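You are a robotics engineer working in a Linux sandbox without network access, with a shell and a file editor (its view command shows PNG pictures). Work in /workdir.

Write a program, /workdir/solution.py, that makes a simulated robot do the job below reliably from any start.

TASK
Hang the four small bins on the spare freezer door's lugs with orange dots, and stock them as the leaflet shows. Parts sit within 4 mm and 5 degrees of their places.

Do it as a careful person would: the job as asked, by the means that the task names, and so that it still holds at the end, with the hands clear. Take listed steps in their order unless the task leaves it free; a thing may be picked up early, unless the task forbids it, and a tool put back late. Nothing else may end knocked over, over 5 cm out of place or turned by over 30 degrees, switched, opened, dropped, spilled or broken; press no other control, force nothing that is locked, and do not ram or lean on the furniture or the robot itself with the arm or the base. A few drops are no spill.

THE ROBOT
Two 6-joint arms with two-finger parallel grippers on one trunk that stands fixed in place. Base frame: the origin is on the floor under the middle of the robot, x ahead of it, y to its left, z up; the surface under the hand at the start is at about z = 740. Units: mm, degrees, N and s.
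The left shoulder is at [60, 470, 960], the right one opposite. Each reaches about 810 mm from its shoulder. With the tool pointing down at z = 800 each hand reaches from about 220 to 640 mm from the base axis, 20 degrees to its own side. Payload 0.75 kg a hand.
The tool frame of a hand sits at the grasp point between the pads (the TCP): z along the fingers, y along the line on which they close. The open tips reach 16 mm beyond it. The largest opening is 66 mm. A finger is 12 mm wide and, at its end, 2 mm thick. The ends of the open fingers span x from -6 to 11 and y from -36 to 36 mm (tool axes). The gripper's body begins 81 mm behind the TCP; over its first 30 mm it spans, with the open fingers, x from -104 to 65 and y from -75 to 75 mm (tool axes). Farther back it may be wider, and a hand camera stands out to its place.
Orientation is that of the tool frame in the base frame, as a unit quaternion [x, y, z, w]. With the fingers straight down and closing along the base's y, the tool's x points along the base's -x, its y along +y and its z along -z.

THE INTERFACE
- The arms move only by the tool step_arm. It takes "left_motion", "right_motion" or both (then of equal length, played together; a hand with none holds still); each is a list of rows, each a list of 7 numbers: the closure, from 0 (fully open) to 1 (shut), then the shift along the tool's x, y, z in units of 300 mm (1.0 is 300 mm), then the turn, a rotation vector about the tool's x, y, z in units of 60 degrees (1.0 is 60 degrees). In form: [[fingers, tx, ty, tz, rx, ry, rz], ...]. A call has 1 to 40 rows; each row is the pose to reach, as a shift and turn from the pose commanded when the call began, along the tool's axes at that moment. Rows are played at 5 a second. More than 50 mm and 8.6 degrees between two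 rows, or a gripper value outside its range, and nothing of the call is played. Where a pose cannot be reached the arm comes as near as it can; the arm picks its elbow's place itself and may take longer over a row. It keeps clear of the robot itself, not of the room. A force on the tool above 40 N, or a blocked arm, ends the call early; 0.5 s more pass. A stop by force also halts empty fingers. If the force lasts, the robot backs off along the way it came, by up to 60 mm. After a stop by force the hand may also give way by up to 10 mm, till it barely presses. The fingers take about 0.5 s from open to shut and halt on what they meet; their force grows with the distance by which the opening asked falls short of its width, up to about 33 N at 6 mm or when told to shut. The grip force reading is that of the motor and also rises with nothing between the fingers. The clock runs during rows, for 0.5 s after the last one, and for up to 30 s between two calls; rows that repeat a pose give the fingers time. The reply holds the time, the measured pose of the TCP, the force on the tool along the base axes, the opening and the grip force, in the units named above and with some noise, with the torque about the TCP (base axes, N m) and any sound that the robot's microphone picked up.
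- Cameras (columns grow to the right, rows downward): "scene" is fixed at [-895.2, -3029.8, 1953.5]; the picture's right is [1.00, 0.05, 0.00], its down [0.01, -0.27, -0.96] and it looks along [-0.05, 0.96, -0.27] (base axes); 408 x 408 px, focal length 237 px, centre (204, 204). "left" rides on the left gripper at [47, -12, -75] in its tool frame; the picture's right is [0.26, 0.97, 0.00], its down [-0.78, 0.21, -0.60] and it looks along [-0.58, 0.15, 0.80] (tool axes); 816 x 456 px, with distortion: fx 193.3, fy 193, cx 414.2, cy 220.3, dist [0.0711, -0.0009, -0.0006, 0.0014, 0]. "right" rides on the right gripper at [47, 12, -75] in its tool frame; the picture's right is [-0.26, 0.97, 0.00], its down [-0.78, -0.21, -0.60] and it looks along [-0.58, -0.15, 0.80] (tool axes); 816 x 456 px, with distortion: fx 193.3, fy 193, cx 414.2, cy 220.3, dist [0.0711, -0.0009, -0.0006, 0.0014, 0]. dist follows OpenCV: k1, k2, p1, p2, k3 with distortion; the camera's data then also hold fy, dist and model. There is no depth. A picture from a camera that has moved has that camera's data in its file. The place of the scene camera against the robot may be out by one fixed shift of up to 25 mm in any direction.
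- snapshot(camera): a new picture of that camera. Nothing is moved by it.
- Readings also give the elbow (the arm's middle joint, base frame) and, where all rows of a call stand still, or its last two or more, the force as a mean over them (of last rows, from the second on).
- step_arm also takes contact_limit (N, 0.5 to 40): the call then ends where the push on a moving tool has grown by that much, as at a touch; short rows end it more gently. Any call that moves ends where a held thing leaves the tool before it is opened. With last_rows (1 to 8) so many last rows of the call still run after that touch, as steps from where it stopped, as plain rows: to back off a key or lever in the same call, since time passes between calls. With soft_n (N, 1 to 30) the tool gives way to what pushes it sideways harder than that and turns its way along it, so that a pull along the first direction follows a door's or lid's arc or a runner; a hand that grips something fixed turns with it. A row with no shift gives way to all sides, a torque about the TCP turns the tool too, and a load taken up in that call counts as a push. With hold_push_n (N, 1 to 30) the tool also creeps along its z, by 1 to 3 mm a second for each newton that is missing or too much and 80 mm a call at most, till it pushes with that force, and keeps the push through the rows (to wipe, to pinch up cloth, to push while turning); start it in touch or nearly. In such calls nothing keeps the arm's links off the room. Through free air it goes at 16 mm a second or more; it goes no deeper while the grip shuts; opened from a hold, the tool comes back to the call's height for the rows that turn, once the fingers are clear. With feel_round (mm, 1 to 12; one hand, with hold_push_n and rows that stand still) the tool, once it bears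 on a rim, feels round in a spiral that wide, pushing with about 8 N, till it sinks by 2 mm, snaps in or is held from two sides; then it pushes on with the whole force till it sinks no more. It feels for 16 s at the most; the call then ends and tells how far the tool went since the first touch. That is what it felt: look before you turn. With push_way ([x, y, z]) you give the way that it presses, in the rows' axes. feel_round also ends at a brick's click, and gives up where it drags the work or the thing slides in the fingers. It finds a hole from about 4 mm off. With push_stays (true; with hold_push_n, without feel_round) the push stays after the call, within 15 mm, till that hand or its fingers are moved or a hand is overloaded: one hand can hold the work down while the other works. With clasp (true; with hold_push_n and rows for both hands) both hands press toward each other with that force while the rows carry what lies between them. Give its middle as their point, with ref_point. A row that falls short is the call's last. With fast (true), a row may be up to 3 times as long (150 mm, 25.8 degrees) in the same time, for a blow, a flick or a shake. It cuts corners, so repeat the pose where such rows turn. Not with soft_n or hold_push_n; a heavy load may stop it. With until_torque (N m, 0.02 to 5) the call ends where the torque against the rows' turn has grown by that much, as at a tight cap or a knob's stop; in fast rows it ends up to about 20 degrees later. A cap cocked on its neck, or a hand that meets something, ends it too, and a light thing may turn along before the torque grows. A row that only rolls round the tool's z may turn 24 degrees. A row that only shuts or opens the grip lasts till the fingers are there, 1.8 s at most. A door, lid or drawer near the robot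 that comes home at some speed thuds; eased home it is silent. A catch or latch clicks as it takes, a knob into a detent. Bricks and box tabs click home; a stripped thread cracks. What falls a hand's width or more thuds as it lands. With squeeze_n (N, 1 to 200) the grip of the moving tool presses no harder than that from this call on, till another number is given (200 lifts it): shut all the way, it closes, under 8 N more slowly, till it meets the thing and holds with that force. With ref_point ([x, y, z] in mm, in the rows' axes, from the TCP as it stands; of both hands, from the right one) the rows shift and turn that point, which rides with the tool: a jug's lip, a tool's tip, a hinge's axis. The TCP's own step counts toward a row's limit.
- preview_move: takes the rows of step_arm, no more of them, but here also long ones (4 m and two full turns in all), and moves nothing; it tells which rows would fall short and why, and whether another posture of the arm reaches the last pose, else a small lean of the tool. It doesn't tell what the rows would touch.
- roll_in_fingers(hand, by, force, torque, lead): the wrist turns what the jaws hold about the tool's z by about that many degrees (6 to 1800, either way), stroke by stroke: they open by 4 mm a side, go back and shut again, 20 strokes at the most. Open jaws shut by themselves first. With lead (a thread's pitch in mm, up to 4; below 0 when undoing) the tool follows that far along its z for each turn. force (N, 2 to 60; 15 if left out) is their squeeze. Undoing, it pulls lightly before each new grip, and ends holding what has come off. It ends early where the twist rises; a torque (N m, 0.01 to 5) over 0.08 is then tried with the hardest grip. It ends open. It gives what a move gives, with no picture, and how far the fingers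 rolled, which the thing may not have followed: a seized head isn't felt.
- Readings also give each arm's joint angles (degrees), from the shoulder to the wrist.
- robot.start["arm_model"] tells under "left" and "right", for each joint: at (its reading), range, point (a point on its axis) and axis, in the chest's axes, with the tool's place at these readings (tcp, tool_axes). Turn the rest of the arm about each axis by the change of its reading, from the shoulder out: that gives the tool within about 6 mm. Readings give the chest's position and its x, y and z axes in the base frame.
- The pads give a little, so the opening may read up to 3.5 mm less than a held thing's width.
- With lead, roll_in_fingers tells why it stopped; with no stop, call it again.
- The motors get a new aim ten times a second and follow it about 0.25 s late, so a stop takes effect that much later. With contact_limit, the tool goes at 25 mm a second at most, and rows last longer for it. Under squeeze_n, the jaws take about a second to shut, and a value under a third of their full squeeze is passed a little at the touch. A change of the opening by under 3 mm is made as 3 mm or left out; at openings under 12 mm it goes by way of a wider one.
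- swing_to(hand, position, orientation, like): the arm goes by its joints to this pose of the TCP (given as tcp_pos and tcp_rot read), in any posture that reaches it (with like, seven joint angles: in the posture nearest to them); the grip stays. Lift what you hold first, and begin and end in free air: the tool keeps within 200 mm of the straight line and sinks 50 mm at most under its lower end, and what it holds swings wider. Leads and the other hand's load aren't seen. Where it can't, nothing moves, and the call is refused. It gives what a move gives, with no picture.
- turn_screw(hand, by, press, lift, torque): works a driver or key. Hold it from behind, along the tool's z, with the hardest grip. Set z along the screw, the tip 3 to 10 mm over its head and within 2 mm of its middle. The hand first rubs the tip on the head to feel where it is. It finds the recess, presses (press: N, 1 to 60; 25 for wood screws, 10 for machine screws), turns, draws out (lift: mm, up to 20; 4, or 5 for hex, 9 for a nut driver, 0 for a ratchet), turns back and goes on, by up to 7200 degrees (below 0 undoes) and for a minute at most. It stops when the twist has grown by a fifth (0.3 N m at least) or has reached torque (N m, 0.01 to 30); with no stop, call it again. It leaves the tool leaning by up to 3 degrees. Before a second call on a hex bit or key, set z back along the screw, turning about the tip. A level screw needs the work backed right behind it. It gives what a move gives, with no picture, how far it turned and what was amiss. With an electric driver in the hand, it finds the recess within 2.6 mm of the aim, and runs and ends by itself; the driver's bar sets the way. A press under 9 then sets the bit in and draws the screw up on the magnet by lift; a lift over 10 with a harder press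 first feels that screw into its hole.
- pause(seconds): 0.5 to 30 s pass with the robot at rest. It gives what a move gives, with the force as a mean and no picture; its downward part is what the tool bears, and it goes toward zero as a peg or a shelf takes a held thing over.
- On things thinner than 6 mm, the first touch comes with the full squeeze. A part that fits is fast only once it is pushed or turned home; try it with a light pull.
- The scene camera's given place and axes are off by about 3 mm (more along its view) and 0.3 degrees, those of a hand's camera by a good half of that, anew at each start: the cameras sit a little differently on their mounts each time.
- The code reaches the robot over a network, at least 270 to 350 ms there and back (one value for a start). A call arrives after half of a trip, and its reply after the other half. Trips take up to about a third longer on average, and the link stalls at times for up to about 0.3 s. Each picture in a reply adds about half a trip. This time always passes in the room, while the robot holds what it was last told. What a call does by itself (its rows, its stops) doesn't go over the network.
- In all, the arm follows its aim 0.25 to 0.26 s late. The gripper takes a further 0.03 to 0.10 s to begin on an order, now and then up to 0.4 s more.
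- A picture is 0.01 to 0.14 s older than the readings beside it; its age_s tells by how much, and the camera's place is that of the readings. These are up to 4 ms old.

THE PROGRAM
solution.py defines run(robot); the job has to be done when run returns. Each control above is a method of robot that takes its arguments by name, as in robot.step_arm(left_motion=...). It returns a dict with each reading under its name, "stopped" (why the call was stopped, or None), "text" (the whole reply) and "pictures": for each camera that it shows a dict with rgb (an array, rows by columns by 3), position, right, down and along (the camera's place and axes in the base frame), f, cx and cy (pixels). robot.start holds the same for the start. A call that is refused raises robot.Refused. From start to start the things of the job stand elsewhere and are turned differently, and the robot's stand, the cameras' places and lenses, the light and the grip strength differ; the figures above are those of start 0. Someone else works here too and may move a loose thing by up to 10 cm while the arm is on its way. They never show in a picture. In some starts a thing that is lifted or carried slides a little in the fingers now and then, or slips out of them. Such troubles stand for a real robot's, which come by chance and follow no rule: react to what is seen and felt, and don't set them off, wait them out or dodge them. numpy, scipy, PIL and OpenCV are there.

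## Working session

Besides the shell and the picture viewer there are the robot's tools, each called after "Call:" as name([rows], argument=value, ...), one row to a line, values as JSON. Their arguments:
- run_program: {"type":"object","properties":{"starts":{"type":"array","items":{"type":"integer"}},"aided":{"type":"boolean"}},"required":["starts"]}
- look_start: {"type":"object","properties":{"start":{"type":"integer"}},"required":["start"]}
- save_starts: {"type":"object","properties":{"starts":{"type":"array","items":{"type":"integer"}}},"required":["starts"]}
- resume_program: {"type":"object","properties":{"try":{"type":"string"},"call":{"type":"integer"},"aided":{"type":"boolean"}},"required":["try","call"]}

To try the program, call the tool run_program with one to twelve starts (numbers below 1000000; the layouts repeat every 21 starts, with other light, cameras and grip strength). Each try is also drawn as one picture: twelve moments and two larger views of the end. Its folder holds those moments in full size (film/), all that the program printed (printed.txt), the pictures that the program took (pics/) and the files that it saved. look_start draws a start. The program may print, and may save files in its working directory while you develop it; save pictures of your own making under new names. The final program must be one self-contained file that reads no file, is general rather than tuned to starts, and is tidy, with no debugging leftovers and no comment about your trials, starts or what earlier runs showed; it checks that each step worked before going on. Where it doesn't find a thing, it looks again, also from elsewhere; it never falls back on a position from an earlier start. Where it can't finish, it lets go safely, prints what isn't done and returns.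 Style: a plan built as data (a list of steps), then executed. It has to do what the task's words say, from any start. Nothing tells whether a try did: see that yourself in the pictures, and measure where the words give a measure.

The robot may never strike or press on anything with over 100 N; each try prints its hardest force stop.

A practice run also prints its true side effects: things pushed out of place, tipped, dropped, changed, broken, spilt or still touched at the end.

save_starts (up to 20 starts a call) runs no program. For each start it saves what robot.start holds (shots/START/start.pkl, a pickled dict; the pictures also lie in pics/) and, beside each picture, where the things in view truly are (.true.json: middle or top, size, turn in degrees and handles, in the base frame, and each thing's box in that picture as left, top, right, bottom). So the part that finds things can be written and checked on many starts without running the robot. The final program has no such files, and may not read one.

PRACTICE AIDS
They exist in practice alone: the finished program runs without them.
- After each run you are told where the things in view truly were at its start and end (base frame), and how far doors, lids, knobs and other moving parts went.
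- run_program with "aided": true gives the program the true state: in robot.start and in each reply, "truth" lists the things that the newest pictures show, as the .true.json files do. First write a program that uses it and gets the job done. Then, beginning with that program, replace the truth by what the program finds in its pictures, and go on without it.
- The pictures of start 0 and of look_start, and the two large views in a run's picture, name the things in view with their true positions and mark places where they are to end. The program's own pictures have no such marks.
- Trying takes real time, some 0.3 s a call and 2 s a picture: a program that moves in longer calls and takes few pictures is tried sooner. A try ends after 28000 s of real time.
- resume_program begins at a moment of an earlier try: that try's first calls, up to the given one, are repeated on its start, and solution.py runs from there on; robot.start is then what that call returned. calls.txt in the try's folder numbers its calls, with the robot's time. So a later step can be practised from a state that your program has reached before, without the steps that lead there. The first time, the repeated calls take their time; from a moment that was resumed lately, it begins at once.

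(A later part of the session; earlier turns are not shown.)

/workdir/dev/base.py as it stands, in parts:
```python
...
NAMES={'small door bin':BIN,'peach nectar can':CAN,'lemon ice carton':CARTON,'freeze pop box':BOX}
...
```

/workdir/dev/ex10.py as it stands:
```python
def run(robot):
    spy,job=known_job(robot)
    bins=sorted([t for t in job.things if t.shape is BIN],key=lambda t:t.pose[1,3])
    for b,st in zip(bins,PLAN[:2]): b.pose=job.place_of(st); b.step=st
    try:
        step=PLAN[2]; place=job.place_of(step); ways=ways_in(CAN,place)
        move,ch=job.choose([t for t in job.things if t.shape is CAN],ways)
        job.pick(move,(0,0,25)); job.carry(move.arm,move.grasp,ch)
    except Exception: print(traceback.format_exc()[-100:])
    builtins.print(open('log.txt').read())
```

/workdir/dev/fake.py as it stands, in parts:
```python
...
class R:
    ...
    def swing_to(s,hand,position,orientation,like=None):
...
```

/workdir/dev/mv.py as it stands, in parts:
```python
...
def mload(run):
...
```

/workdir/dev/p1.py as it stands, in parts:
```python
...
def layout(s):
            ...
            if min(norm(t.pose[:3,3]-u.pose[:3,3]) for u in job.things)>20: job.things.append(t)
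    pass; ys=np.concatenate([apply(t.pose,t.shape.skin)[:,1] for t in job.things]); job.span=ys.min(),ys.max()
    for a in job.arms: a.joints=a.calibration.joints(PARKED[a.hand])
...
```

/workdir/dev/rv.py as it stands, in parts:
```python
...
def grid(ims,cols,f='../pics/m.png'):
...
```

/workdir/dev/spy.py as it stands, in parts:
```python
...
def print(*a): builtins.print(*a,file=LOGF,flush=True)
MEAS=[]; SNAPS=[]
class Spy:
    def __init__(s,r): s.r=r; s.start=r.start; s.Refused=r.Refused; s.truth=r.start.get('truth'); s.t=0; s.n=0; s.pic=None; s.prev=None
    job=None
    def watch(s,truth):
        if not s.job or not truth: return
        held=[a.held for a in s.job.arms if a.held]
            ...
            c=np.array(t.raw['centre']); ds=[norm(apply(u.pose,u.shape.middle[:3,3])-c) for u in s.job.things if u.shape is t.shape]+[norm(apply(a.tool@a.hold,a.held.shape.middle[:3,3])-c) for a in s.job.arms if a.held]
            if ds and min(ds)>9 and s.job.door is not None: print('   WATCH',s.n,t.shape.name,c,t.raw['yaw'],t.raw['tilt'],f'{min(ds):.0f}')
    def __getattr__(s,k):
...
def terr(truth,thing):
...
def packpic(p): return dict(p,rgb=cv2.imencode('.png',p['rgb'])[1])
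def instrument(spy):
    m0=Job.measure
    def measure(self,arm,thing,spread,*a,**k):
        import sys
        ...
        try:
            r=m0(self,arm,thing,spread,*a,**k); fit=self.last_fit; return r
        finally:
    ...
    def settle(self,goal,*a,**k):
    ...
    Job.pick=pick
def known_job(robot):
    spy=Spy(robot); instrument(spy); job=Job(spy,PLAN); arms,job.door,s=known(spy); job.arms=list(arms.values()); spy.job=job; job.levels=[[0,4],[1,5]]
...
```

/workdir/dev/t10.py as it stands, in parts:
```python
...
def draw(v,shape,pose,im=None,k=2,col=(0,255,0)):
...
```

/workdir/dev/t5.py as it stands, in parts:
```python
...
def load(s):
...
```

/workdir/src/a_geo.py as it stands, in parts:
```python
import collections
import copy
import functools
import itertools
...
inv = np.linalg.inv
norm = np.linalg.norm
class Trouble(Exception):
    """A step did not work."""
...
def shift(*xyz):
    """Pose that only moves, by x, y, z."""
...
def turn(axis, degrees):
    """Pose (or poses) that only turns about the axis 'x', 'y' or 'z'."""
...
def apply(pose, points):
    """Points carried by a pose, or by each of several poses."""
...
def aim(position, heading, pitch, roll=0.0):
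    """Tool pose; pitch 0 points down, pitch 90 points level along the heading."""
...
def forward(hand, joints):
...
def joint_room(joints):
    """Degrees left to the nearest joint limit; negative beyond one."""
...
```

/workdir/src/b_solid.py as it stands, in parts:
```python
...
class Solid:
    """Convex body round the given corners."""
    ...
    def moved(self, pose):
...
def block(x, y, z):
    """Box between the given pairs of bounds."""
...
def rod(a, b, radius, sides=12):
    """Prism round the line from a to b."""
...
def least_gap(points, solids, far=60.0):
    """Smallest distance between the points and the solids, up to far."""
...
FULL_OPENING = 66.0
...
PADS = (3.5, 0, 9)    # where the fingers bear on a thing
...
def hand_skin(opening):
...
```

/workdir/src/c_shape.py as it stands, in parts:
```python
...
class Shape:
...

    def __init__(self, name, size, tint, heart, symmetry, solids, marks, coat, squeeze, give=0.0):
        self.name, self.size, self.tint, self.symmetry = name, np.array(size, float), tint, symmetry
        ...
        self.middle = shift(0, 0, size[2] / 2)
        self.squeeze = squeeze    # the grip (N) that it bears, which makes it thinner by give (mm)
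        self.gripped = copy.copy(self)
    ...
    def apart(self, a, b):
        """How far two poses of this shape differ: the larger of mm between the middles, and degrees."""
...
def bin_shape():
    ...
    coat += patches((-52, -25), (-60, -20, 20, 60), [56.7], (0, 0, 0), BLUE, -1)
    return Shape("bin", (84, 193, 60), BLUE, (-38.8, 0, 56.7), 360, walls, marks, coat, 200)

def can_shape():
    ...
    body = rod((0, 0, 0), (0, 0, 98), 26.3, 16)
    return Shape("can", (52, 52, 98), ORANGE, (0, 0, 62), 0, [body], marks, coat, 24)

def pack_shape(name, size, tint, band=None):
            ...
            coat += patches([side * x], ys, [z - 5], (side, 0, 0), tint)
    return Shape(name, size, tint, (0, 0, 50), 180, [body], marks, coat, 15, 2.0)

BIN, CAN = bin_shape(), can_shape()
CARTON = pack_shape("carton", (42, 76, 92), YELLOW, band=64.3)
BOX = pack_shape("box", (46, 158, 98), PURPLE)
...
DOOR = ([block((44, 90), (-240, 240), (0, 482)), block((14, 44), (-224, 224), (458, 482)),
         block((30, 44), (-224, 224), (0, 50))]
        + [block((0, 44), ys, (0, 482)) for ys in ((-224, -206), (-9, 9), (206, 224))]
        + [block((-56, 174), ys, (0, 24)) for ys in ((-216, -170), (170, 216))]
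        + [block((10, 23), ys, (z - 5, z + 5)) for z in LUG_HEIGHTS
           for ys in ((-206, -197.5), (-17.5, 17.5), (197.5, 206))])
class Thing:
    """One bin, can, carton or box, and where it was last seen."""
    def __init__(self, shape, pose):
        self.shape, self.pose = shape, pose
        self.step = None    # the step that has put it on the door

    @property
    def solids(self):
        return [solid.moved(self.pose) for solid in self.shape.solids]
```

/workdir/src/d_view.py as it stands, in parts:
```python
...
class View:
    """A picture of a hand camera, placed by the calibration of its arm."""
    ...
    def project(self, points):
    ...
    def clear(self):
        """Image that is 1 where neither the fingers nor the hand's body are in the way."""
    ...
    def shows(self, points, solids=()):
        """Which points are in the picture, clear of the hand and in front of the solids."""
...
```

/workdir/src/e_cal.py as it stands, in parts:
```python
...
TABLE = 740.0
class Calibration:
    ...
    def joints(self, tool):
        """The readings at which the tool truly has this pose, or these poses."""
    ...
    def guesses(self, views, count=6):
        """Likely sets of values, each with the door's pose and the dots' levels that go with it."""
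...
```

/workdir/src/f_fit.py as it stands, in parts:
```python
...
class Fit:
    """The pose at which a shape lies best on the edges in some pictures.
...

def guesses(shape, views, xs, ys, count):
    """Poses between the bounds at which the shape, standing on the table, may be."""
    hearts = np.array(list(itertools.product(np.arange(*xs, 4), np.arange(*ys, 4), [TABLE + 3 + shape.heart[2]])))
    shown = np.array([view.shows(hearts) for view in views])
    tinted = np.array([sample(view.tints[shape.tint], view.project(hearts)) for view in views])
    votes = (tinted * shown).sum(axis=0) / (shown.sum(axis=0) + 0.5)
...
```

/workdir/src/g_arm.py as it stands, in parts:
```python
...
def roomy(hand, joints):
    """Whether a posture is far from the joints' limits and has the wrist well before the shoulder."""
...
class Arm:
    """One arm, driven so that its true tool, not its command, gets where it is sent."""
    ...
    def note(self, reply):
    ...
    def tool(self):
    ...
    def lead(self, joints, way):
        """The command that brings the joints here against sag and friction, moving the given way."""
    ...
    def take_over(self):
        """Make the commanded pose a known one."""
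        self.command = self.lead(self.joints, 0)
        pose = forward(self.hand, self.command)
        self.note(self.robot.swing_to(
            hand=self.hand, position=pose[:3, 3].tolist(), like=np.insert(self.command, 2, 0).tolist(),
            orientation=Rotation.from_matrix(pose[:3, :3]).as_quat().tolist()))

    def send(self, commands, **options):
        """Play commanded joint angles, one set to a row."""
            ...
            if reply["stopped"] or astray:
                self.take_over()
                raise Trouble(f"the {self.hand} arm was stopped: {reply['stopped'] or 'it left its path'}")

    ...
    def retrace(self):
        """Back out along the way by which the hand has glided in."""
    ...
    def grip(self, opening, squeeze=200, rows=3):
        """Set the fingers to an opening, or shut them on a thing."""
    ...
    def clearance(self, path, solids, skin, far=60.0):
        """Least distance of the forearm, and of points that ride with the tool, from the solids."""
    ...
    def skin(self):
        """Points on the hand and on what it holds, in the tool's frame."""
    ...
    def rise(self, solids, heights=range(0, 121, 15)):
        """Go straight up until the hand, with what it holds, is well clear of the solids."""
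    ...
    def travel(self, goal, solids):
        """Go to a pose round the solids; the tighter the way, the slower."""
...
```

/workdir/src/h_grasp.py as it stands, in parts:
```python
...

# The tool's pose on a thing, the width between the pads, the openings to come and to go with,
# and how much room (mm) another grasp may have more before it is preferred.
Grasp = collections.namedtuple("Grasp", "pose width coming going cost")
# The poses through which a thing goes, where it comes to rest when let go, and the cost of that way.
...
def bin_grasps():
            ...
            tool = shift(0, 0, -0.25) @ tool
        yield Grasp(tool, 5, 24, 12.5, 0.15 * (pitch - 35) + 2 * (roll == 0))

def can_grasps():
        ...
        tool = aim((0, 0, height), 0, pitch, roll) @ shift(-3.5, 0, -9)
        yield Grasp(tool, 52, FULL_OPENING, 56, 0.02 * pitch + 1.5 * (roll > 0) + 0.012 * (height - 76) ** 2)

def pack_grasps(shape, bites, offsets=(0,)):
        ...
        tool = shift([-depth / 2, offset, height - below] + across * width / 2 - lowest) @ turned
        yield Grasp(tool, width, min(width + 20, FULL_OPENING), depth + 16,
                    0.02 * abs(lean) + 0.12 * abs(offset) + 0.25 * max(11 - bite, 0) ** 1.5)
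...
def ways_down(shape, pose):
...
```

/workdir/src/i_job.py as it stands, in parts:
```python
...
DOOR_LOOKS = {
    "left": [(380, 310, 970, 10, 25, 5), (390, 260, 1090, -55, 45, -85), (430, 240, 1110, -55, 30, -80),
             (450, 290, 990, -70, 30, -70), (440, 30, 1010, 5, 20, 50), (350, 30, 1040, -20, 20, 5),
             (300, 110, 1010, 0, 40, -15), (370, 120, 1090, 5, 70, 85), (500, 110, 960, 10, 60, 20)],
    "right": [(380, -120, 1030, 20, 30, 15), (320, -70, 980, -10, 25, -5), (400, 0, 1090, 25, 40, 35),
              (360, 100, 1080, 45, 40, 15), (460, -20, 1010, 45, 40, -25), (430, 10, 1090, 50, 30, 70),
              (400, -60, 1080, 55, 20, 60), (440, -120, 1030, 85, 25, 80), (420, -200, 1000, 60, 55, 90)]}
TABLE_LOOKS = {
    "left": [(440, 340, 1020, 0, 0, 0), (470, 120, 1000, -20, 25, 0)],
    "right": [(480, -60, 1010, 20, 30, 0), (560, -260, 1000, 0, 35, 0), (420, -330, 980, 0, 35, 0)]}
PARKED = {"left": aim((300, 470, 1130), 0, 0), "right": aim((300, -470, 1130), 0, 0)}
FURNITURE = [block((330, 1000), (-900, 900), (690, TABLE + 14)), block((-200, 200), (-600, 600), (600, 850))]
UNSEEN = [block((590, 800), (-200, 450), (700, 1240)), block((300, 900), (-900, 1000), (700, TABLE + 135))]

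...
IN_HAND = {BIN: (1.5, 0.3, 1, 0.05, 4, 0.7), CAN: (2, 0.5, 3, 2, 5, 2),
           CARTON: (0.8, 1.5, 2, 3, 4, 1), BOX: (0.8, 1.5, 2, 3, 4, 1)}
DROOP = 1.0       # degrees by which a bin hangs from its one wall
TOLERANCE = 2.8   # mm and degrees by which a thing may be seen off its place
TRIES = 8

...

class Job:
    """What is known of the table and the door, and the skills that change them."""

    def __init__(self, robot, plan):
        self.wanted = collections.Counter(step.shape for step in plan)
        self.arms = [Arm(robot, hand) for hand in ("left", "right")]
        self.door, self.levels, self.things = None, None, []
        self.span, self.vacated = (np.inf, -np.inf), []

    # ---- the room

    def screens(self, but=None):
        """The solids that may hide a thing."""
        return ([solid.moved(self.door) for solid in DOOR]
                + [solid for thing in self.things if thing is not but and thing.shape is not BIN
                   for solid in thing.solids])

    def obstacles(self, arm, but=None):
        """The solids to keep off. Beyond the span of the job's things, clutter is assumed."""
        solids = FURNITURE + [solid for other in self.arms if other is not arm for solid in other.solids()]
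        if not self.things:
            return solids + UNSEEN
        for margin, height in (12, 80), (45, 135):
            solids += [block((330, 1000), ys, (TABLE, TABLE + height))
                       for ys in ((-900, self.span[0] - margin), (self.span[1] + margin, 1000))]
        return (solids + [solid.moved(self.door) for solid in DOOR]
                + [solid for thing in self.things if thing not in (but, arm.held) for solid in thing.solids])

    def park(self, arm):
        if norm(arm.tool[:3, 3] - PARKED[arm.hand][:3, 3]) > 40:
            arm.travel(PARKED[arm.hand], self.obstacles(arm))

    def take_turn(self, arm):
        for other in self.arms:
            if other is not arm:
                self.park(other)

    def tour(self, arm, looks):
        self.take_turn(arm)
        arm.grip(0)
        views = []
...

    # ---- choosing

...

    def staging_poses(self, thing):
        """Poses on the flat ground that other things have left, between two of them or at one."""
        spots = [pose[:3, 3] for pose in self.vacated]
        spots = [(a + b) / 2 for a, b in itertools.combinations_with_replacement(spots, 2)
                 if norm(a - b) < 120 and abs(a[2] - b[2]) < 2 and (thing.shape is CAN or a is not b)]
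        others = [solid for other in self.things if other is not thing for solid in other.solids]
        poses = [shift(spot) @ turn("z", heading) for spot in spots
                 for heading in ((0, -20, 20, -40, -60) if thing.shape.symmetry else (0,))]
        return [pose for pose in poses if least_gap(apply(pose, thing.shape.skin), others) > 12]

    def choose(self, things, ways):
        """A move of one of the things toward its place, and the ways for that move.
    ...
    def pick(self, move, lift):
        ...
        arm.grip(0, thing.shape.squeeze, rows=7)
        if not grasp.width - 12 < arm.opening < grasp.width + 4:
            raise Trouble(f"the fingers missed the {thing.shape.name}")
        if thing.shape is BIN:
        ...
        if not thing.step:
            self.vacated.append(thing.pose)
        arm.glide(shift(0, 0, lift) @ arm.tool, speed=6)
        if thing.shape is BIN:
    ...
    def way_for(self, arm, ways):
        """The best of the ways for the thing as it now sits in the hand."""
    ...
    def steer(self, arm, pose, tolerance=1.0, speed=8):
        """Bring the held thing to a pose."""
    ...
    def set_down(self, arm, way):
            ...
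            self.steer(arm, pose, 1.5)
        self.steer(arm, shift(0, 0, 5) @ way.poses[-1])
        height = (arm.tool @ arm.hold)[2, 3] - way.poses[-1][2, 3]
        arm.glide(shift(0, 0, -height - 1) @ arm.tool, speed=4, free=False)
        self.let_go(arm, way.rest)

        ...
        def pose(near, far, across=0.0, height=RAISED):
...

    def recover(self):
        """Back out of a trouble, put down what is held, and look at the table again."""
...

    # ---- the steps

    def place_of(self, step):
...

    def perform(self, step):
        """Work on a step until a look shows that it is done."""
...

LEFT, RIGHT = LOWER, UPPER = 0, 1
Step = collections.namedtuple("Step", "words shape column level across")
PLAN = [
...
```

```bash
cd /workdir/dev; cat > r1.py <<'E'
from mv import *
import json
def pic(run,name):
    d=json.load(open(f'../runs/{run}/pics/{name}.json')); d={k:(np.array(v) if isinstance(v,list) else v) for k,v in d.items()}
    d['rgb']=cv2.imread(f'../runs/{run}/pics/{name}.png')[...,::-1].copy(); return d
if __name__=='__main__':
    M=mload('027_start2'); cal={m['hand']:m['view'].calibration for m in M}
    V=[View(pic('027_start2',n),cal[n.split('_')[1]],66) for n in ('148_left','150_left','155_right','157_right','159_right')]
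    T=[(CAN,shift(398,-51,744)),(CARTON,shift(399,-233,744)@turn('z',3)),(CARTON,shift(488,-234,744)@turn('z',119))]
    door=[s.moved(shift(626,116,740)) for s in DOOR]
    for sh,p in T:
        f=Fit(sh,p,V,(8,8,3,.01,.01,8),door); print(sh.name,f.pose[:3,3],f.edges,f.colour,f.seen,[int(v.shows(p[None,:3,3]+[0,0,50])[0]) for v in V])
    for sh in CAN,CARTON: print([g[:2,3].round() for g in guesses(sh,V,(320,720),(-400,640),7)])
    ims=[]
    for v in V:
        im=None
        for sh,p in T: im=draw(v,sh,p,im,k=.8)
        ims.append(im)
    grid(ims,2)
E
python3 r1.py
```

```text
can [398. -51. 744.] 0.0 0.0 0.0 [0, 0, 0, 0, 0]
carton [ 399. -233.  744.] 0.0 0.0 0.0 [0, 0, 0, 0, 0]
carton [ 488.1 -233.6  744.1] 0.8388287889661662 0.9507995951866102 230.91718289396294 [0, 1, 0, 0, 1]
[array([688., 312.]), array([680., 240.]), array([696., 284.]), array([676., 336.]), array([712., 304.]), array([676., 268.]), array([704., 228.])]
[array([ 488., -236.]), array([ 460., -244.]), array([ 468., -220.]), array([ 496., -212.]), array([ 456., -272.]), array([ 476., -196.]), array([ 448., -204.])]
```

View /workdir/pics/m.png

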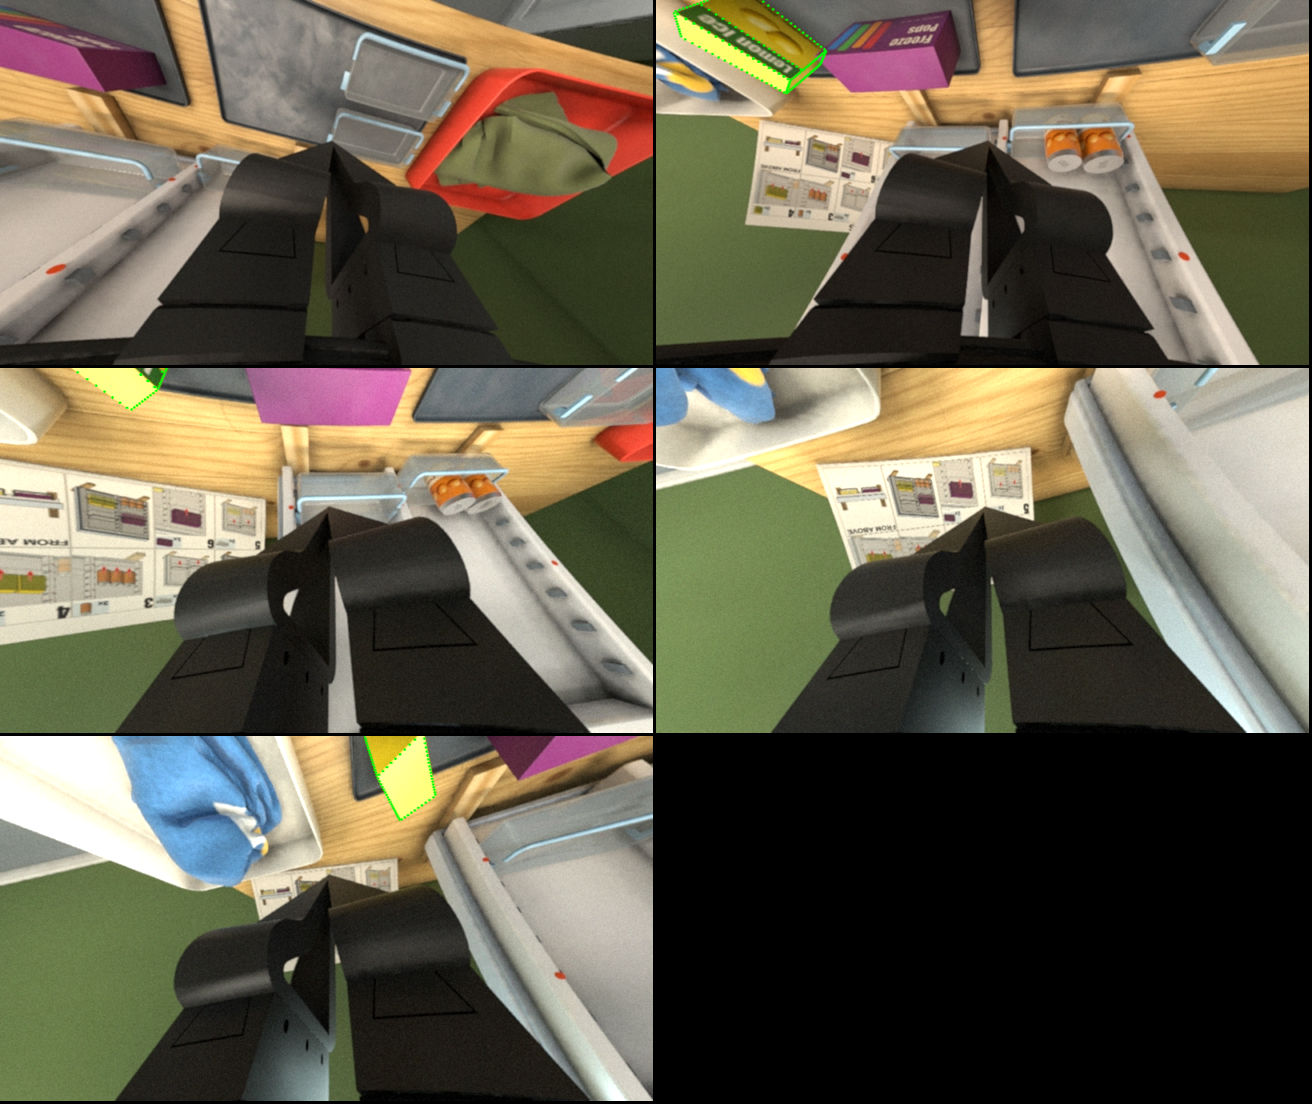

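```bash
cd /workdir/dev; cat > r2.py <<'E'
from r1 import *
M=mload('027_start2'); V={m['hand']:m['view'] for m in M}
class Rb: pass
r=Rb(); r.start=pickle.load(open('../shots/2/start.pkl','rb')); arms={h:Arm(r,h) for h in V}
door=[s.moved(shift(626,116,740)) for s in DOOR[:6]]
P=np.array([(x,y,z) for x in range(340,661,20) for y in range(-380,621,20) for z in (750,830) if not(x>590 and -130<y<370)],float)
rng=np.random.default_rng(0); C=[]
for h in V:
    v=View(dict(pic('027_start2','148_left' if h=='left' else '155_right')),arms[h].calibration,0)
    arms[h].opening=0; n=0
    while n<2500:
        look=(rng.integers(26,56)*10,rng.integers(-42,56)*10,rng.integers(96,108)*10,rng.integers(-12,13)*5,rng.integers(-2,7)*5,rng.integers(-6,7)*5)
        j=arms[h].calibration.joints(aim(look[:3],*look[3:]))
        if not(joint_room(j)>12 and roomy(h,j)) or j[2]<50: continue
        if arms[h].clearance(j,UNSEEN+FURNITURE+[block((560,800),(-200,450),(700,1240))],hand_skin(0))<30: continue
        v.joints=j; n+=1; px=v.project(P); d=norm(P-v.pose[:3,3],axis=1)
        w=v.shows(P,door)*np.clip(330/d,0,1)**2*(abs(px[:,0]-408)<370)*(px[:,1]>12)
        C.append((h,look,w,j))
W=np.array([c[2] for c in C]); f=lambda s:(1-np.exp(-1.6*s)).mean(axis=-1)
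for N in 6,7:
    hs=['left']*3+['right']*(N-3); ch=[]
    H=np.array([c[0] for c in C])
    for it in range(5*N):
        k=it%N; rest=sum((W[c] for i,c in enumerate(ch) if i!=k),np.zeros(len(P))); sc=f(rest+W)-(H!=hs[k])
        if len(ch)<N: ch.append(sc.argmax())
        else: ch[k]=sc.argmax()
    tot=W[ch].sum(0); print(N,f(tot),np.percentile(tot,[0,2,10,50]).round(2).tolist(),[(C[c][0][0],tuple(map(int,C[c][1]))) for c in ch]); print(P[np.argsort(tot)[:6]].tolist())
E
python3 r2.py
```

```text
6 0.9704886227267948 [0.0, 1.29, 1.7, 2.57] [('l', (300, 440, 1010, -35, 30, -15)), ('l', (420, 370, 1010, -55, 20, -25)), ('l', (310, 420, 1060, -40, 30, -20)), ('r', (310, -120, 1010, 35, 30, 15)), ('r', (330, -210, 970, 25, 25, 10)), ('r', (440, -150, 970, 55, 30, 20))]
[[660.0, 380.0, 830.0], [340.0, 620.0, 750.0], [340.0, 600.0, 750.0], [640.0, 380.0, 830.0], [640.0, -380.0, 830.0], [580.0, -80.0, 830.0]]
7 0.9817780195439646 [0.79, 1.57, 1.94, 2.96] [('l', (320, 390, 990, -20, 20, 0)), ('l', (420, 370, 990, -45, 30, -10)), ('l', (300, 440, 1010, -35, 30, -15)), ('r', (370, -170, 1040, 40, 20, 30)), ('r', (280, -170, 1000, 40, 30, 15)), ('r', (440, -150, 970, 55, 30, 20)), ('r', (310, -30, 960, 20, 30, 0))]
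[[660.0, 380.0, 830.0], [340.0, -380.0, 750.0], [580.0, -80.0, 830.0], [660.0, 380.0, 750.0], [580.0, -60.0, 830.0], [660.0, -140.0, 830.0]]
```

```bash
cd /workdir/src; python3 - <<'E'
import re
def sub(f,a,b,n=1):
    t=open(f).read(); assert t.count(a)>=1,(f,a); open(f,'w').write(t.replace(a,b,n))
sub('a_geo.py','import collections\n','import collections\nimport contextlib\n')
sub('g_arm.py','''        self.command = self.lead(self.joints, 0)
        pose = forward(self.hand, self.command)
        self.note(self.robot.swing_to(
            hand=self.hand, position=pose[:3, 3].tolist(), like=np.insert(self.command, 2, 0).tolist(),
            orientation=Rotation.from_matrix(pose[:3, :3]).as_quat().tolist()))
''','''        command = self.lead(self.joints, 0)
        pose = forward(self.hand, command)
        self.note(self.robot.swing_to(
            hand=self.hand, position=pose[:3, 3].tolist(), like=np.insert(command, 2, 0).tolist(),
            orientation=Rotation.from_matrix(pose[:3, :3]).as_quat().tolist()))
        self.command = command
''')
sub('g_arm.py','''                self.take_over()
                raise Trouble(f"the {self.hand} arm was stopped''','''                self.command = None
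                raise Trouble(f"the {self.hand} arm was stopped''')
sub('g_arm.py','''    def solids(self):
        """The hand and forearm as they stand."""
        frames = self.calibration.frames(self.joints)
        return [Solid(apply(frames[6], hand_skin(self.opening))),
                rod(frames[2][:3, 3], frames[4][:3, 3], 50, 6)]

''','''    def grips(self, shape):
        """Whether the shut fingers stand as far apart as the shape holds them."""
        return shape.width[0] < self.opening < shape.width[1]

''')
sub('c_shape.py','''coat, squeeze, give=0.0):''','''coat, width, squeeze, give=0.0):''')
sub('c_shape.py','''        self.squeeze = squeeze ''','''        self.width = width    # the least and the greatest opening of fingers that hold it
        self.squeeze = squeeze ''')
sub('c_shape.py','marks, coat, 200)','marks, coat, (1.2, 8), 200)')
sub('c_shape.py','marks, coat, 24)','marks, coat, (42, 55), 24)')
sub('c_shape.py','marks, coat, 15, 2.0)','marks, coat, (2 * x - 8, 2 * x + 14), 15, 2.0)')
sub('c_shape.py','''        self.step = None    # the step that has put it on the door
''','''        self.home = pose    # where it last stood on the table
        self.step = None    # the step that has put it on the door
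''')
sub('h_grasp.py','''# The tool's pose on a thing, the width between the pads, the openings to come and to go with,
# and how much room (mm) another grasp may have more before it is preferred.
Grasp = collections.namedtuple("Grasp", "pose width coming going cost")''','''# The tool's pose on a thing, the openings to come and to go with,
# and how much room (mm) another grasp may have more before it is preferred.
Grasp = collections.namedtuple("Grasp", "pose coming going cost")''')
sub('h_grasp.py','Grasp(tool, 5, 24','Grasp(tool, 24')
sub('h_grasp.py','Grasp(tool, 52, FULL','Grasp(tool, FULL')
sub('h_grasp.py','Grasp(tool, width, min','Grasp(tool, min')

f='i_job.py'; t=open(f).read()
a=t.index('TABLE_LOOKS = {'); b=t.index('PARKED =')
t=t[:a]+'''TABLE_LOOKS = {
    "left": [(330, 170, 1000, -20, 20, 0), (420, 370, 990, -45, 30, -10), (320, 390, 990, -20, 20, 0)],
    "right": [(310, -30, 960, 20, 30, 0), (440, -150, 970, 55, 30, 20), (370, -170, 1040, 40, 20, 30),
              (280, -170, 1000, 40, 30, 15)]}
SIDESTEPS = [(0, 0, 0), (-20, 90, 30), (-20, -90, 30)]    # of all looks, while something is not found
'''+t[b:]
a=t.index('class Job:'); b=t.index('    # ---- choosing')
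t=t[:a]+'''class Job:
    """What is known of the table and the door, and the skills that change them."""

    def __init__(self, robot, plan):
        self.wanted = collections.Counter(step.shape for step in plan)
        self.troubles = (Trouble, robot.Refused)
        self.arms = [Arm(robot, hand) for hand in ("left", "right")]
        self.door, self.levels, self.things = None, None, []
        self.span, self.vacated = (np.inf, -np.inf), []
        self.sure = False    # whether all things are where they are thought to be

    # ---- the room

    def screens(self, but=None):
        """The solids that may hide a thing."""
        return ([solid.moved(self.door) for solid in DOOR]
                + [solid for thing in self.things if thing is not but and thing.shape is not BIN
                   for solid in thing.solids])

    def obstacles(self, arm, but=None):
        """The solids to keep off. Beyond the span of the job's things, clutter is assumed."""
        if not self.things:
            return FURNITURE + UNSEEN
        clutter = [block((330, 1000), ys, (TABLE, TABLE + height)) for margin, height in ((12, 80), (45, 135))
                   for ys in ((-900, self.span[0] - margin), (self.span[1] + margin, 1000))]
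        return (FURNITURE + clutter + [solid.moved(self.door) for solid in DOOR]
                + [solid for thing in self.things if thing not in (but, arm.held) for solid in thing.solids])

    def leave(self, arm, goal):
        """Take an empty hand to a pose high over the table."""
        solids = self.obstacles(arm)
        if arm.tool[2, 3] < TABLE + 180:
            arm.rise(solids + UNSEEN[1:])
        arm.travel(goal, solids)

    def take_turn(self, arm=None):
        """Park the arms but this one."""
        for other in self.arms:
            if other is not arm and norm(other.tool[:3, 3] - PARKED[other.hand][:3, 3]) > 40:
                self.leave(other, PARKED[other.hand])

    def tour(self, arm, looks, sidestep):
        """Pictures from those of the looks that are free."""
        self.take_turn(arm)
        arm.grip(0)
        views = []
        for look in looks:
            goal = aim(np.add(look[:3], sidestep), *look[3:])
            joints = arm.calibration.joints(goal)
            if joint_room(joints) > 0 and arm.clearance(joints, self.obstacles(arm), arm.skin()) > 12:
                self.leave(arm, goal)
                views.append(arm.look())
        return views

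    def calibrate(self, arm):
        """Find the door, calibrate an arm on it, and return the pictures taken."""
        views = []
        for sidestep in SIDESTEPS:
            views += self.tour(arm, DOOR_LOOKS[arm.hand] + TABLE_LOOKS[arm.hand], sidestep)
            with contextlib.suppress(Trouble):
                self.door, self.levels = arm.calibration.settle(views, self.door)
                return views
        raise Trouble(f"the {arm.hand} camera does not find the door's orange dots")

    def survey(self):
        self.find([view for arm in self.arms for view in self.calibrate(arm)])

    def find(self, views):
        """Find the loose things anew in the pictures."""
        before, self.things = self.things, [thing for thing in self.things if thing.step]
        for shape, count in (self.wanted - collections.Counter(thing.shape for thing in self.things)).items():
            poses = [thing.pose for thing in before if thing.shape is shape and not thing.step]
            poses = [pose for pose in poses if pose[2, 3] < TABLE + 8]
            poses += guesses(shape, views, self.screens(), count + 5)
            fits = [Fit(shape, pose, views, (8, 8, 3, 0.01, 0.01, 8), self.screens()) for pose in poses]
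            for fit in sorted(fits, key=lambda fit: -fit.edges * fit.colour):
                others = [solid for thing in self.things for solid in thing.solids]
                if count and fit.edges > 0.6 and least_gap(apply(fit.pose, shape.skin), others) > -2:
                    self.things.append(Thing(shape, fit.pose))
                    count -= 1
        for thing in self.things:
            ys = apply(thing.pose, thing.shape.skin)[:, 1]
            self.span = min(self.span[0], ys.min()), max(self.span[1], ys.max())
        self.sure = len(self.things) == self.wanted.total()

    def review(self):
        """Look over the table again, from more and more places until all things are found."""
        views = []
        for sidestep in SIDESTEPS:
            views += [view for arm in self.arms for view in self.tour(arm, TABLE_LOOKS[arm.hand], sidestep)]
            self.find(views)
            if self.sure:
                return
        self.sure = True

    def measure(self, arm, thing, spread, view=None):
        """Look at a thing from where the arm is, note its pose, and return how far that has changed."""
        view, shape, pivot = view or arm.look(), thing.shape, None
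        if thing is arm.held:
            thing.pose, shape = view.tool @ arm.hold, shape.gripped
            pivot = thing.pose @ shift(apply(inv(arm.hold), PADS))
        spread = np.multiply(spread, [1] * 5 + [bool(shape.symmetry) or 0.01])
        fit = Fit(shape, thing.pose, [view], spread, self.screens(thing), pivot)
        if fit.edges < 0.6:
            wider = Fit(shape, thing.pose, [view], 2.5 * spread, self.screens(thing), pivot)
            fit = wider if wider.edges > fit.edges + 0.1 else fit
        if fit.edges < 0.45:
            raise Trouble(f"the {shape.name} is not where it should be")
        change, thing.pose = shape.apart(thing.pose, fit.pose), fit.pose
        if thing is arm.held:
            arm.hold = inv(view.tool) @ fit.pose
        return change

'''+t[b:]
a=t.index('    def staging_poses'); b=t.index('    def choose')
t=t[:a]+'''    def staging_poses(self, thing):
        """Free poses on the flat ground that things have left, between two of them or at one."""
        spots = [pose[:3, 3] for pose in self.vacated]
        spots = [(a + b) / 2 for a, b in itertools.combinations_with_replacement(spots, 2)
                 if norm(a - b) < 120 and abs(a[2] - b[2]) < 2 and (thing.shape is CAN or a is not b)]
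        others = [solid for other in self.things if other is not thing for solid in other.solids]
        poses = [shift(spot) @ turn("z", heading) for spot in spots
                 for heading in ((0, -20, 20, -40, -60) if thing.shape.symmetry else (0,))]
        return [pose for pose in poses if least_gap(apply(pose, thing.shape.skin), others) > 12]

'''+t[b:]
t=t.replace('''        if not grasp.width - 12 < arm.opening < grasp.width + 4:
''','''        if not arm.grips(thing.shape):
''')
t=t.replace('''            self.vacated.append(thing.pose)
''','''            thing.home = thing.pose
            self.vacated.append(thing.pose)
''')
t=t.replace('''        self.steer(arm, shift(0, 0, 5) @ way.poses[-1])
''','''        self.steer(arm, shift(0, 0, 5) @ way.poses[-1])
        if arm.held.step and self.measure(arm, arm.held, IN_HAND[arm.held.shape]) > 1:
            self.steer(arm, shift(0, 0, 5) @ way.poses[-1])
''')
a=t.index('    def recover'); b=t.index('    # ---- the steps')
t=t[:a]+'''    def clear_hands(self):
        """Back out of a trouble, and put what is held down on the table."""
        for arm in self.arms:
            if arm.held:
                arm.grip(0, arm.held.shape.squeeze, rows=7)
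                arm.held.step = None
                arm.held = arm.held if arm.grips(arm.held.shape) else None
            if arm.trail and not arm.held:
                arm.grip(arm.grasp.going)
            arm.retrace()
            if arm.held:
                thing = arm.held
                arm.rise(self.obstacles(arm))
                with contextlib.suppress(Trouble):
                    self.measure(arm, thing, IN_HAND[thing.shape])
                homes = [thing.home] + self.staging_poses(thing)[:12]
                way = self.way_for(arm, [way._replace(cost=3.0 * (home is not thing.home))
                                         for home in homes for way in ways_down(thing.shape, home)])
                arm.travel(way.poses[0] @ inv(arm.hold), self.obstacles(arm))
                self.set_down(arm, way)

'''+t[b:]
a=t.index('    def perform'); b=t.index('LEFT, RIGHT =')
t=t[:a]+'''    def error(self, step):
        """How far the step's thing was seen from its place, in mm or degrees; and that thing."""
        for thing in self.things:
            if thing.step is step:
                return step.shape.apart(thing.pose, self.place_of(step)), thing
        return np.inf, None

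    def perform(self, step):
        """Work on a step until a look shows that it is done."""
        for _ in range(TRIES):
            try:
                if not self.sure:
                    self.clear_hands()
                    self.review()
                error, thing = self.error(step)
                if error < TOLERANCE:
                    return
                if thing:
                    self.adjust(thing)
                else:
                    self.bring(step)
            except self.troubles as trouble:
                print(f"To {step.words}: {trouble}.")
                self.sure = False
        raise Trouble(f"too many tries to {step.words}")

    def finish(self):
        """Leave both hands empty, open and clear."""
        with contextlib.suppress(*self.troubles):
            self.clear_hands()
        for arm in self.arms:
            if not arm.held:
                with contextlib.suppress(*self.troubles):
                    self.leave(arm, PARKED[arm.hand])
                    arm.grip(FULL_OPENING)


'''+t[b:]+'''

def run(robot):
    job = Job(robot, PLAN)
    try:
        job.survey()
        for step in PLAN:
            job.perform(step)
    except job.troubles as trouble:
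        print(f"Giving up: {trouble}.")
    job.finish()
    undone = [step.words for step in PLAN if job.error(step)[0] > ALLOWED]
    print("Not done: " + "; ".join(undone) + "." if undone else "All bins are hung and stocked.")
'''
t=t.replace('''TOLERANCE = 2.8   # mm and degrees by which a thing may be seen off its place
''','''TOLERANCE = 3.2   # mm and degrees off its place from which on a thing is put right
ALLOWED = 4.0     # and those which the task allows
''')
open(f,'w').write(t)
sub('f_fit.py','''def guesses(shape, views, xs, ys, count):
    """Poses between the bounds at which the shape, standing on the table, may be."""
    hearts = np.array(list(itertools.product(np.arange(*xs, 4), np.arange(*ys, 4), [TABLE + 3 + shape.heart[2]])))
    shown = np.array([view.shows(hearts) for view in views])
''','''def guesses(shape, views, solids, count):
    """Poses at which the shape, standing on the table among the solids, may be."""
    hearts = np.array(list(itertools.product(range(320, 720, 4), range(-420, 660, 4), [TABLE + 3 + shape.heart[2]])))
    solids = [solid for solid in solids if np.ptp(solid.corners[:, 2]) > 60]
    shown = np.array([view.shows(hearts, solids) for view in views])
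''')
E
cd ../dev; python3 - <<'E'
t=open('spy.py').read()
t=t.replace("    m0=Job.measure\n","""    f0=Fit.__init__; FITS=[]
    def finit(self,*a,**k): f0(self,*a,**k); FITS[:]=FITS[-1:]+[self]
    Fit.__init__=finit
    m0=Job.measure
""").replace("fit=self.last_fit;","fit=[f for f in FITS if f.pose is thing.pose][0];")
t=t.replace("def known_job(robot):","""    n0=Job.find
    def find(self,views):
        t=time.time(); n0(self,views); print(' find',len(views),'views',len(self.things),f'things {time.time()-t:.0f}s')
        seen={tuple(x['centre']):x for s in SNAPS[-len(views):] for x in s['truth'] or [] if x['name'] in NAMES}
        for th in self.things:
            if not th.step:
                u,txt=terr(list(seen.values()),th)
                if u is None or th.shape.apart(th.pose,u.pose)>2: print('   ',th.shape.name,txt)
    Job.find=find
    q0=Job.perform
    def perform(self,step):
        n=spy.n
        if self.error(step)[0]>=TOLERANCE: print('#',step.words,f't{spy.t:.0f} call{spy.n}')
        q0(self,step)
        if spy.n>n: STATES[spy.n]=freeze(self)
    Job.perform=perform
    j0=Job.__init__
    def init(self,*a): j0(self,*a); spy.job=self
    Job.__init__=init
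STATES={}
def freeze(job):
    return pickle.dumps(dict(door=job.door,levels=job.levels,span=job.span,vacated=job.vacated,things=[(t.shape.name,t.pose,t.home,PLAN.index(t.step) if t.step else None) for t in job.things],
      arms=[({k:v for k,v in a.__dict__.items() if k in('joints','opening','closure','command','bias','drag','read_tool')},a.calibration.__dict__) for a in job.arms]))
def thaw(spy,run,call):
    d=pickle.loads(pickle.load(open(f'/workdir/runs/{run}/states.pkl','rb'))[call]); SH={s.name:s for s in (BIN,CAN,CARTON,BOX)}
    spy.start=dict(pickle.load(open('/workdir/shots/0/start.pkl','rb'))); job=Job(spy,PLAN); spy.n=call
    for k in 'door','levels','span','vacated': setattr(job,k,d[k])
    for n,p,h,s in d['things']: t=Thing(SH[n],p); t.home=h; t.step=None if s is None else PLAN[s]; job.things.append(t)
    for a,(x,c) in zip(job.arms,d['arms']): a.__dict__.update(x); a.calibration.__dict__.update(c)
    job.sure=True; return job
def dump(spy):
    pickle.dump(MEAS,open('meas.pkl','wb')); pickle.dump(STATES,open('states.pkl','wb'))
    pickle.dump((dict(spy.r.start,pictures={h:packpic(p) for h,p in spy.r.start['pictures'].items()}),SNAPS),open('snaps.pkl','wb'))
def known_job(robot):""")
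t=t.replace("job.span=ys.min(),ys.max()","job.span=ys.min(),ys.max(); job.sure=True")
t=t.replace("if ds and min(ds)>9 and s.job.door is not None: print(","if ds and min(ds)>9 and s.job.door is not None and (key:=tuple(c//3)) not in s.told and not s.told.add(key): print(").replace("    job=None\n","    job=None; told=set()\n")
t=t.replace("if not s.job or not truth: return","if not s.job or not truth or not s.job.things: return")
open('spy.py','w').write(t)
open('full.py','w').write('''real_run=run
def run(robot):
    spy=Spy(robot); instrument(spy)
    try: real_run(spy)
    except Exception: builtins.print(traceback.format_exc()[-300:]); print(traceback.format_exc())
    print('end t',spy.t,'door',None if spy.job.door is None else spy.job.door[:3,3],spy.job.levels.tolist(),[round(spy.job.error(s)[0],1) for s in PLAN]); dump(spy)
''')
E
./mk.sh base.py spy.py full.py; sed -i 's/^class Rb: pass/class Rb: Refused=KeyError/' p1.py; timeout 500 python3 p1.py 3 | cut -c1-190
```

```text
start 3 10
bin 0  l v-0.6 from[503. 239.] hd0 tcp[-17. -87.  59.] z[ 0.6  0.  -0.8] x[0.8 0.  0.6] | room0.5 tilt0 hd0 [  37   49   60  -29   46 -127] 0.1s
bin 0  l v-8.7 from[397. 239.] hd0 tcp[-17.  87.  59.] z[ 0.6  0.  -0.8] x[0.8 0.  0.6] | room-0.2 tilt0 hd0 [  41   53   43  -26   59 -131] 0.1s
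can 56.5  l v9.3 from[416.  29.] hd1 tcp[-4.  0. 94.] z[ 0.7  0.  -0.7] x[-0.7  0.  -0.7] | room12.0 tilt0 hd35 [ 31  43  69 -50  58  90] 2.6s
can 0  l v1.4 from[391. -63.] hd-19 tcp[-6.  0. 84.] z[ 0.9  0.  -0.5] x[-0.5  0.  -0.9] | room3.7 tilt0 hd35 [ 40  52  62 -66  66 104] 2.0s
can -56.5  l v-4.5 from[ 376. -161.] hd-72 tcp[ -4.   0. 102.] z[ 0.7  0.  -0.7] x[-0.7  0.  -0.7] | room2.4 tilt0 hd-55 [ 21  41  71  42  36 -62] 1.1s
carton 42 RELAY r v10.4 from[ 395. -247.] hd-176 tcp[-0. -1. 80.] z[ 0.  -0.1 -1. ] x[-0.  -1.   0.1] | room12.0 tilt0 hd180 [ 52  50  57   3  70 141] 3.7s
carton 42  l v2.2 from[404. -17.] hd-0 tcp[-4. -8. 96.] z[ 0.3 -0.3 -0.9] x[-0.1 -1.   0.2] | room9.4 tilt15 hd0 [ 40  54  33  -8  60 128] 3.0s
carton -42  r v-1.7 from[ 488. -201.] hd-85 tcp[-4. 13. 98.] z[ 0.3  0.3 -0.9] x[ 0.1 -0.9 -0.3] | room7.7 tilt16 hd0 [ 41  55  32  -5  56 -53] 2.9s
bin 0 RELAY l v5.3 from[397. 451.] hd0 tcp[-17. -87.  59.] z[ 0.6  0.  -0.8] x[0.8 0.  0.6] | room12.0 tilt0 hd20 [ 50  38  91 -47  48 -78] 0.8s
bin 0  l v-1.0 from[450. 239.] hd20 tcp[-18. -87.  61.] z[ 0.6  0.  -0.8] x[0.8 0.  0.6] | room1.3 tilt0 hd0 [  38   40   43  -26   66 -137] 0.1s
bin 0 RELAY l v7.2 from[503. 451.] hd0 tcp[-19. -87.  63.] z[ 0.8  0.  -0.6] x[0.6 0.  0.8] | room12.0 tilt0 hd20 [ 52  43  90 -67  53 -62] 0.4s
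bin 0  l v-3.8 from[476. 239.] hd20 tcp[-19.  87.  65.] z[ 0.9  0.  -0.5] x[0.5 0.  0.9] | room2.1 tilt0 hd0 [  45   38   48  -49   55 -120] 0.0s
box 0  l v4.2 from[491. -46.] hd3 tcp[ -4.  -1. 103.] z[ 0.2 -0.4 -0.9] x[ 0.1  0.9 -0.4] | room12.0 tilt13 hd0 [ 20  25  59  16  62 -80] 1.2s
```

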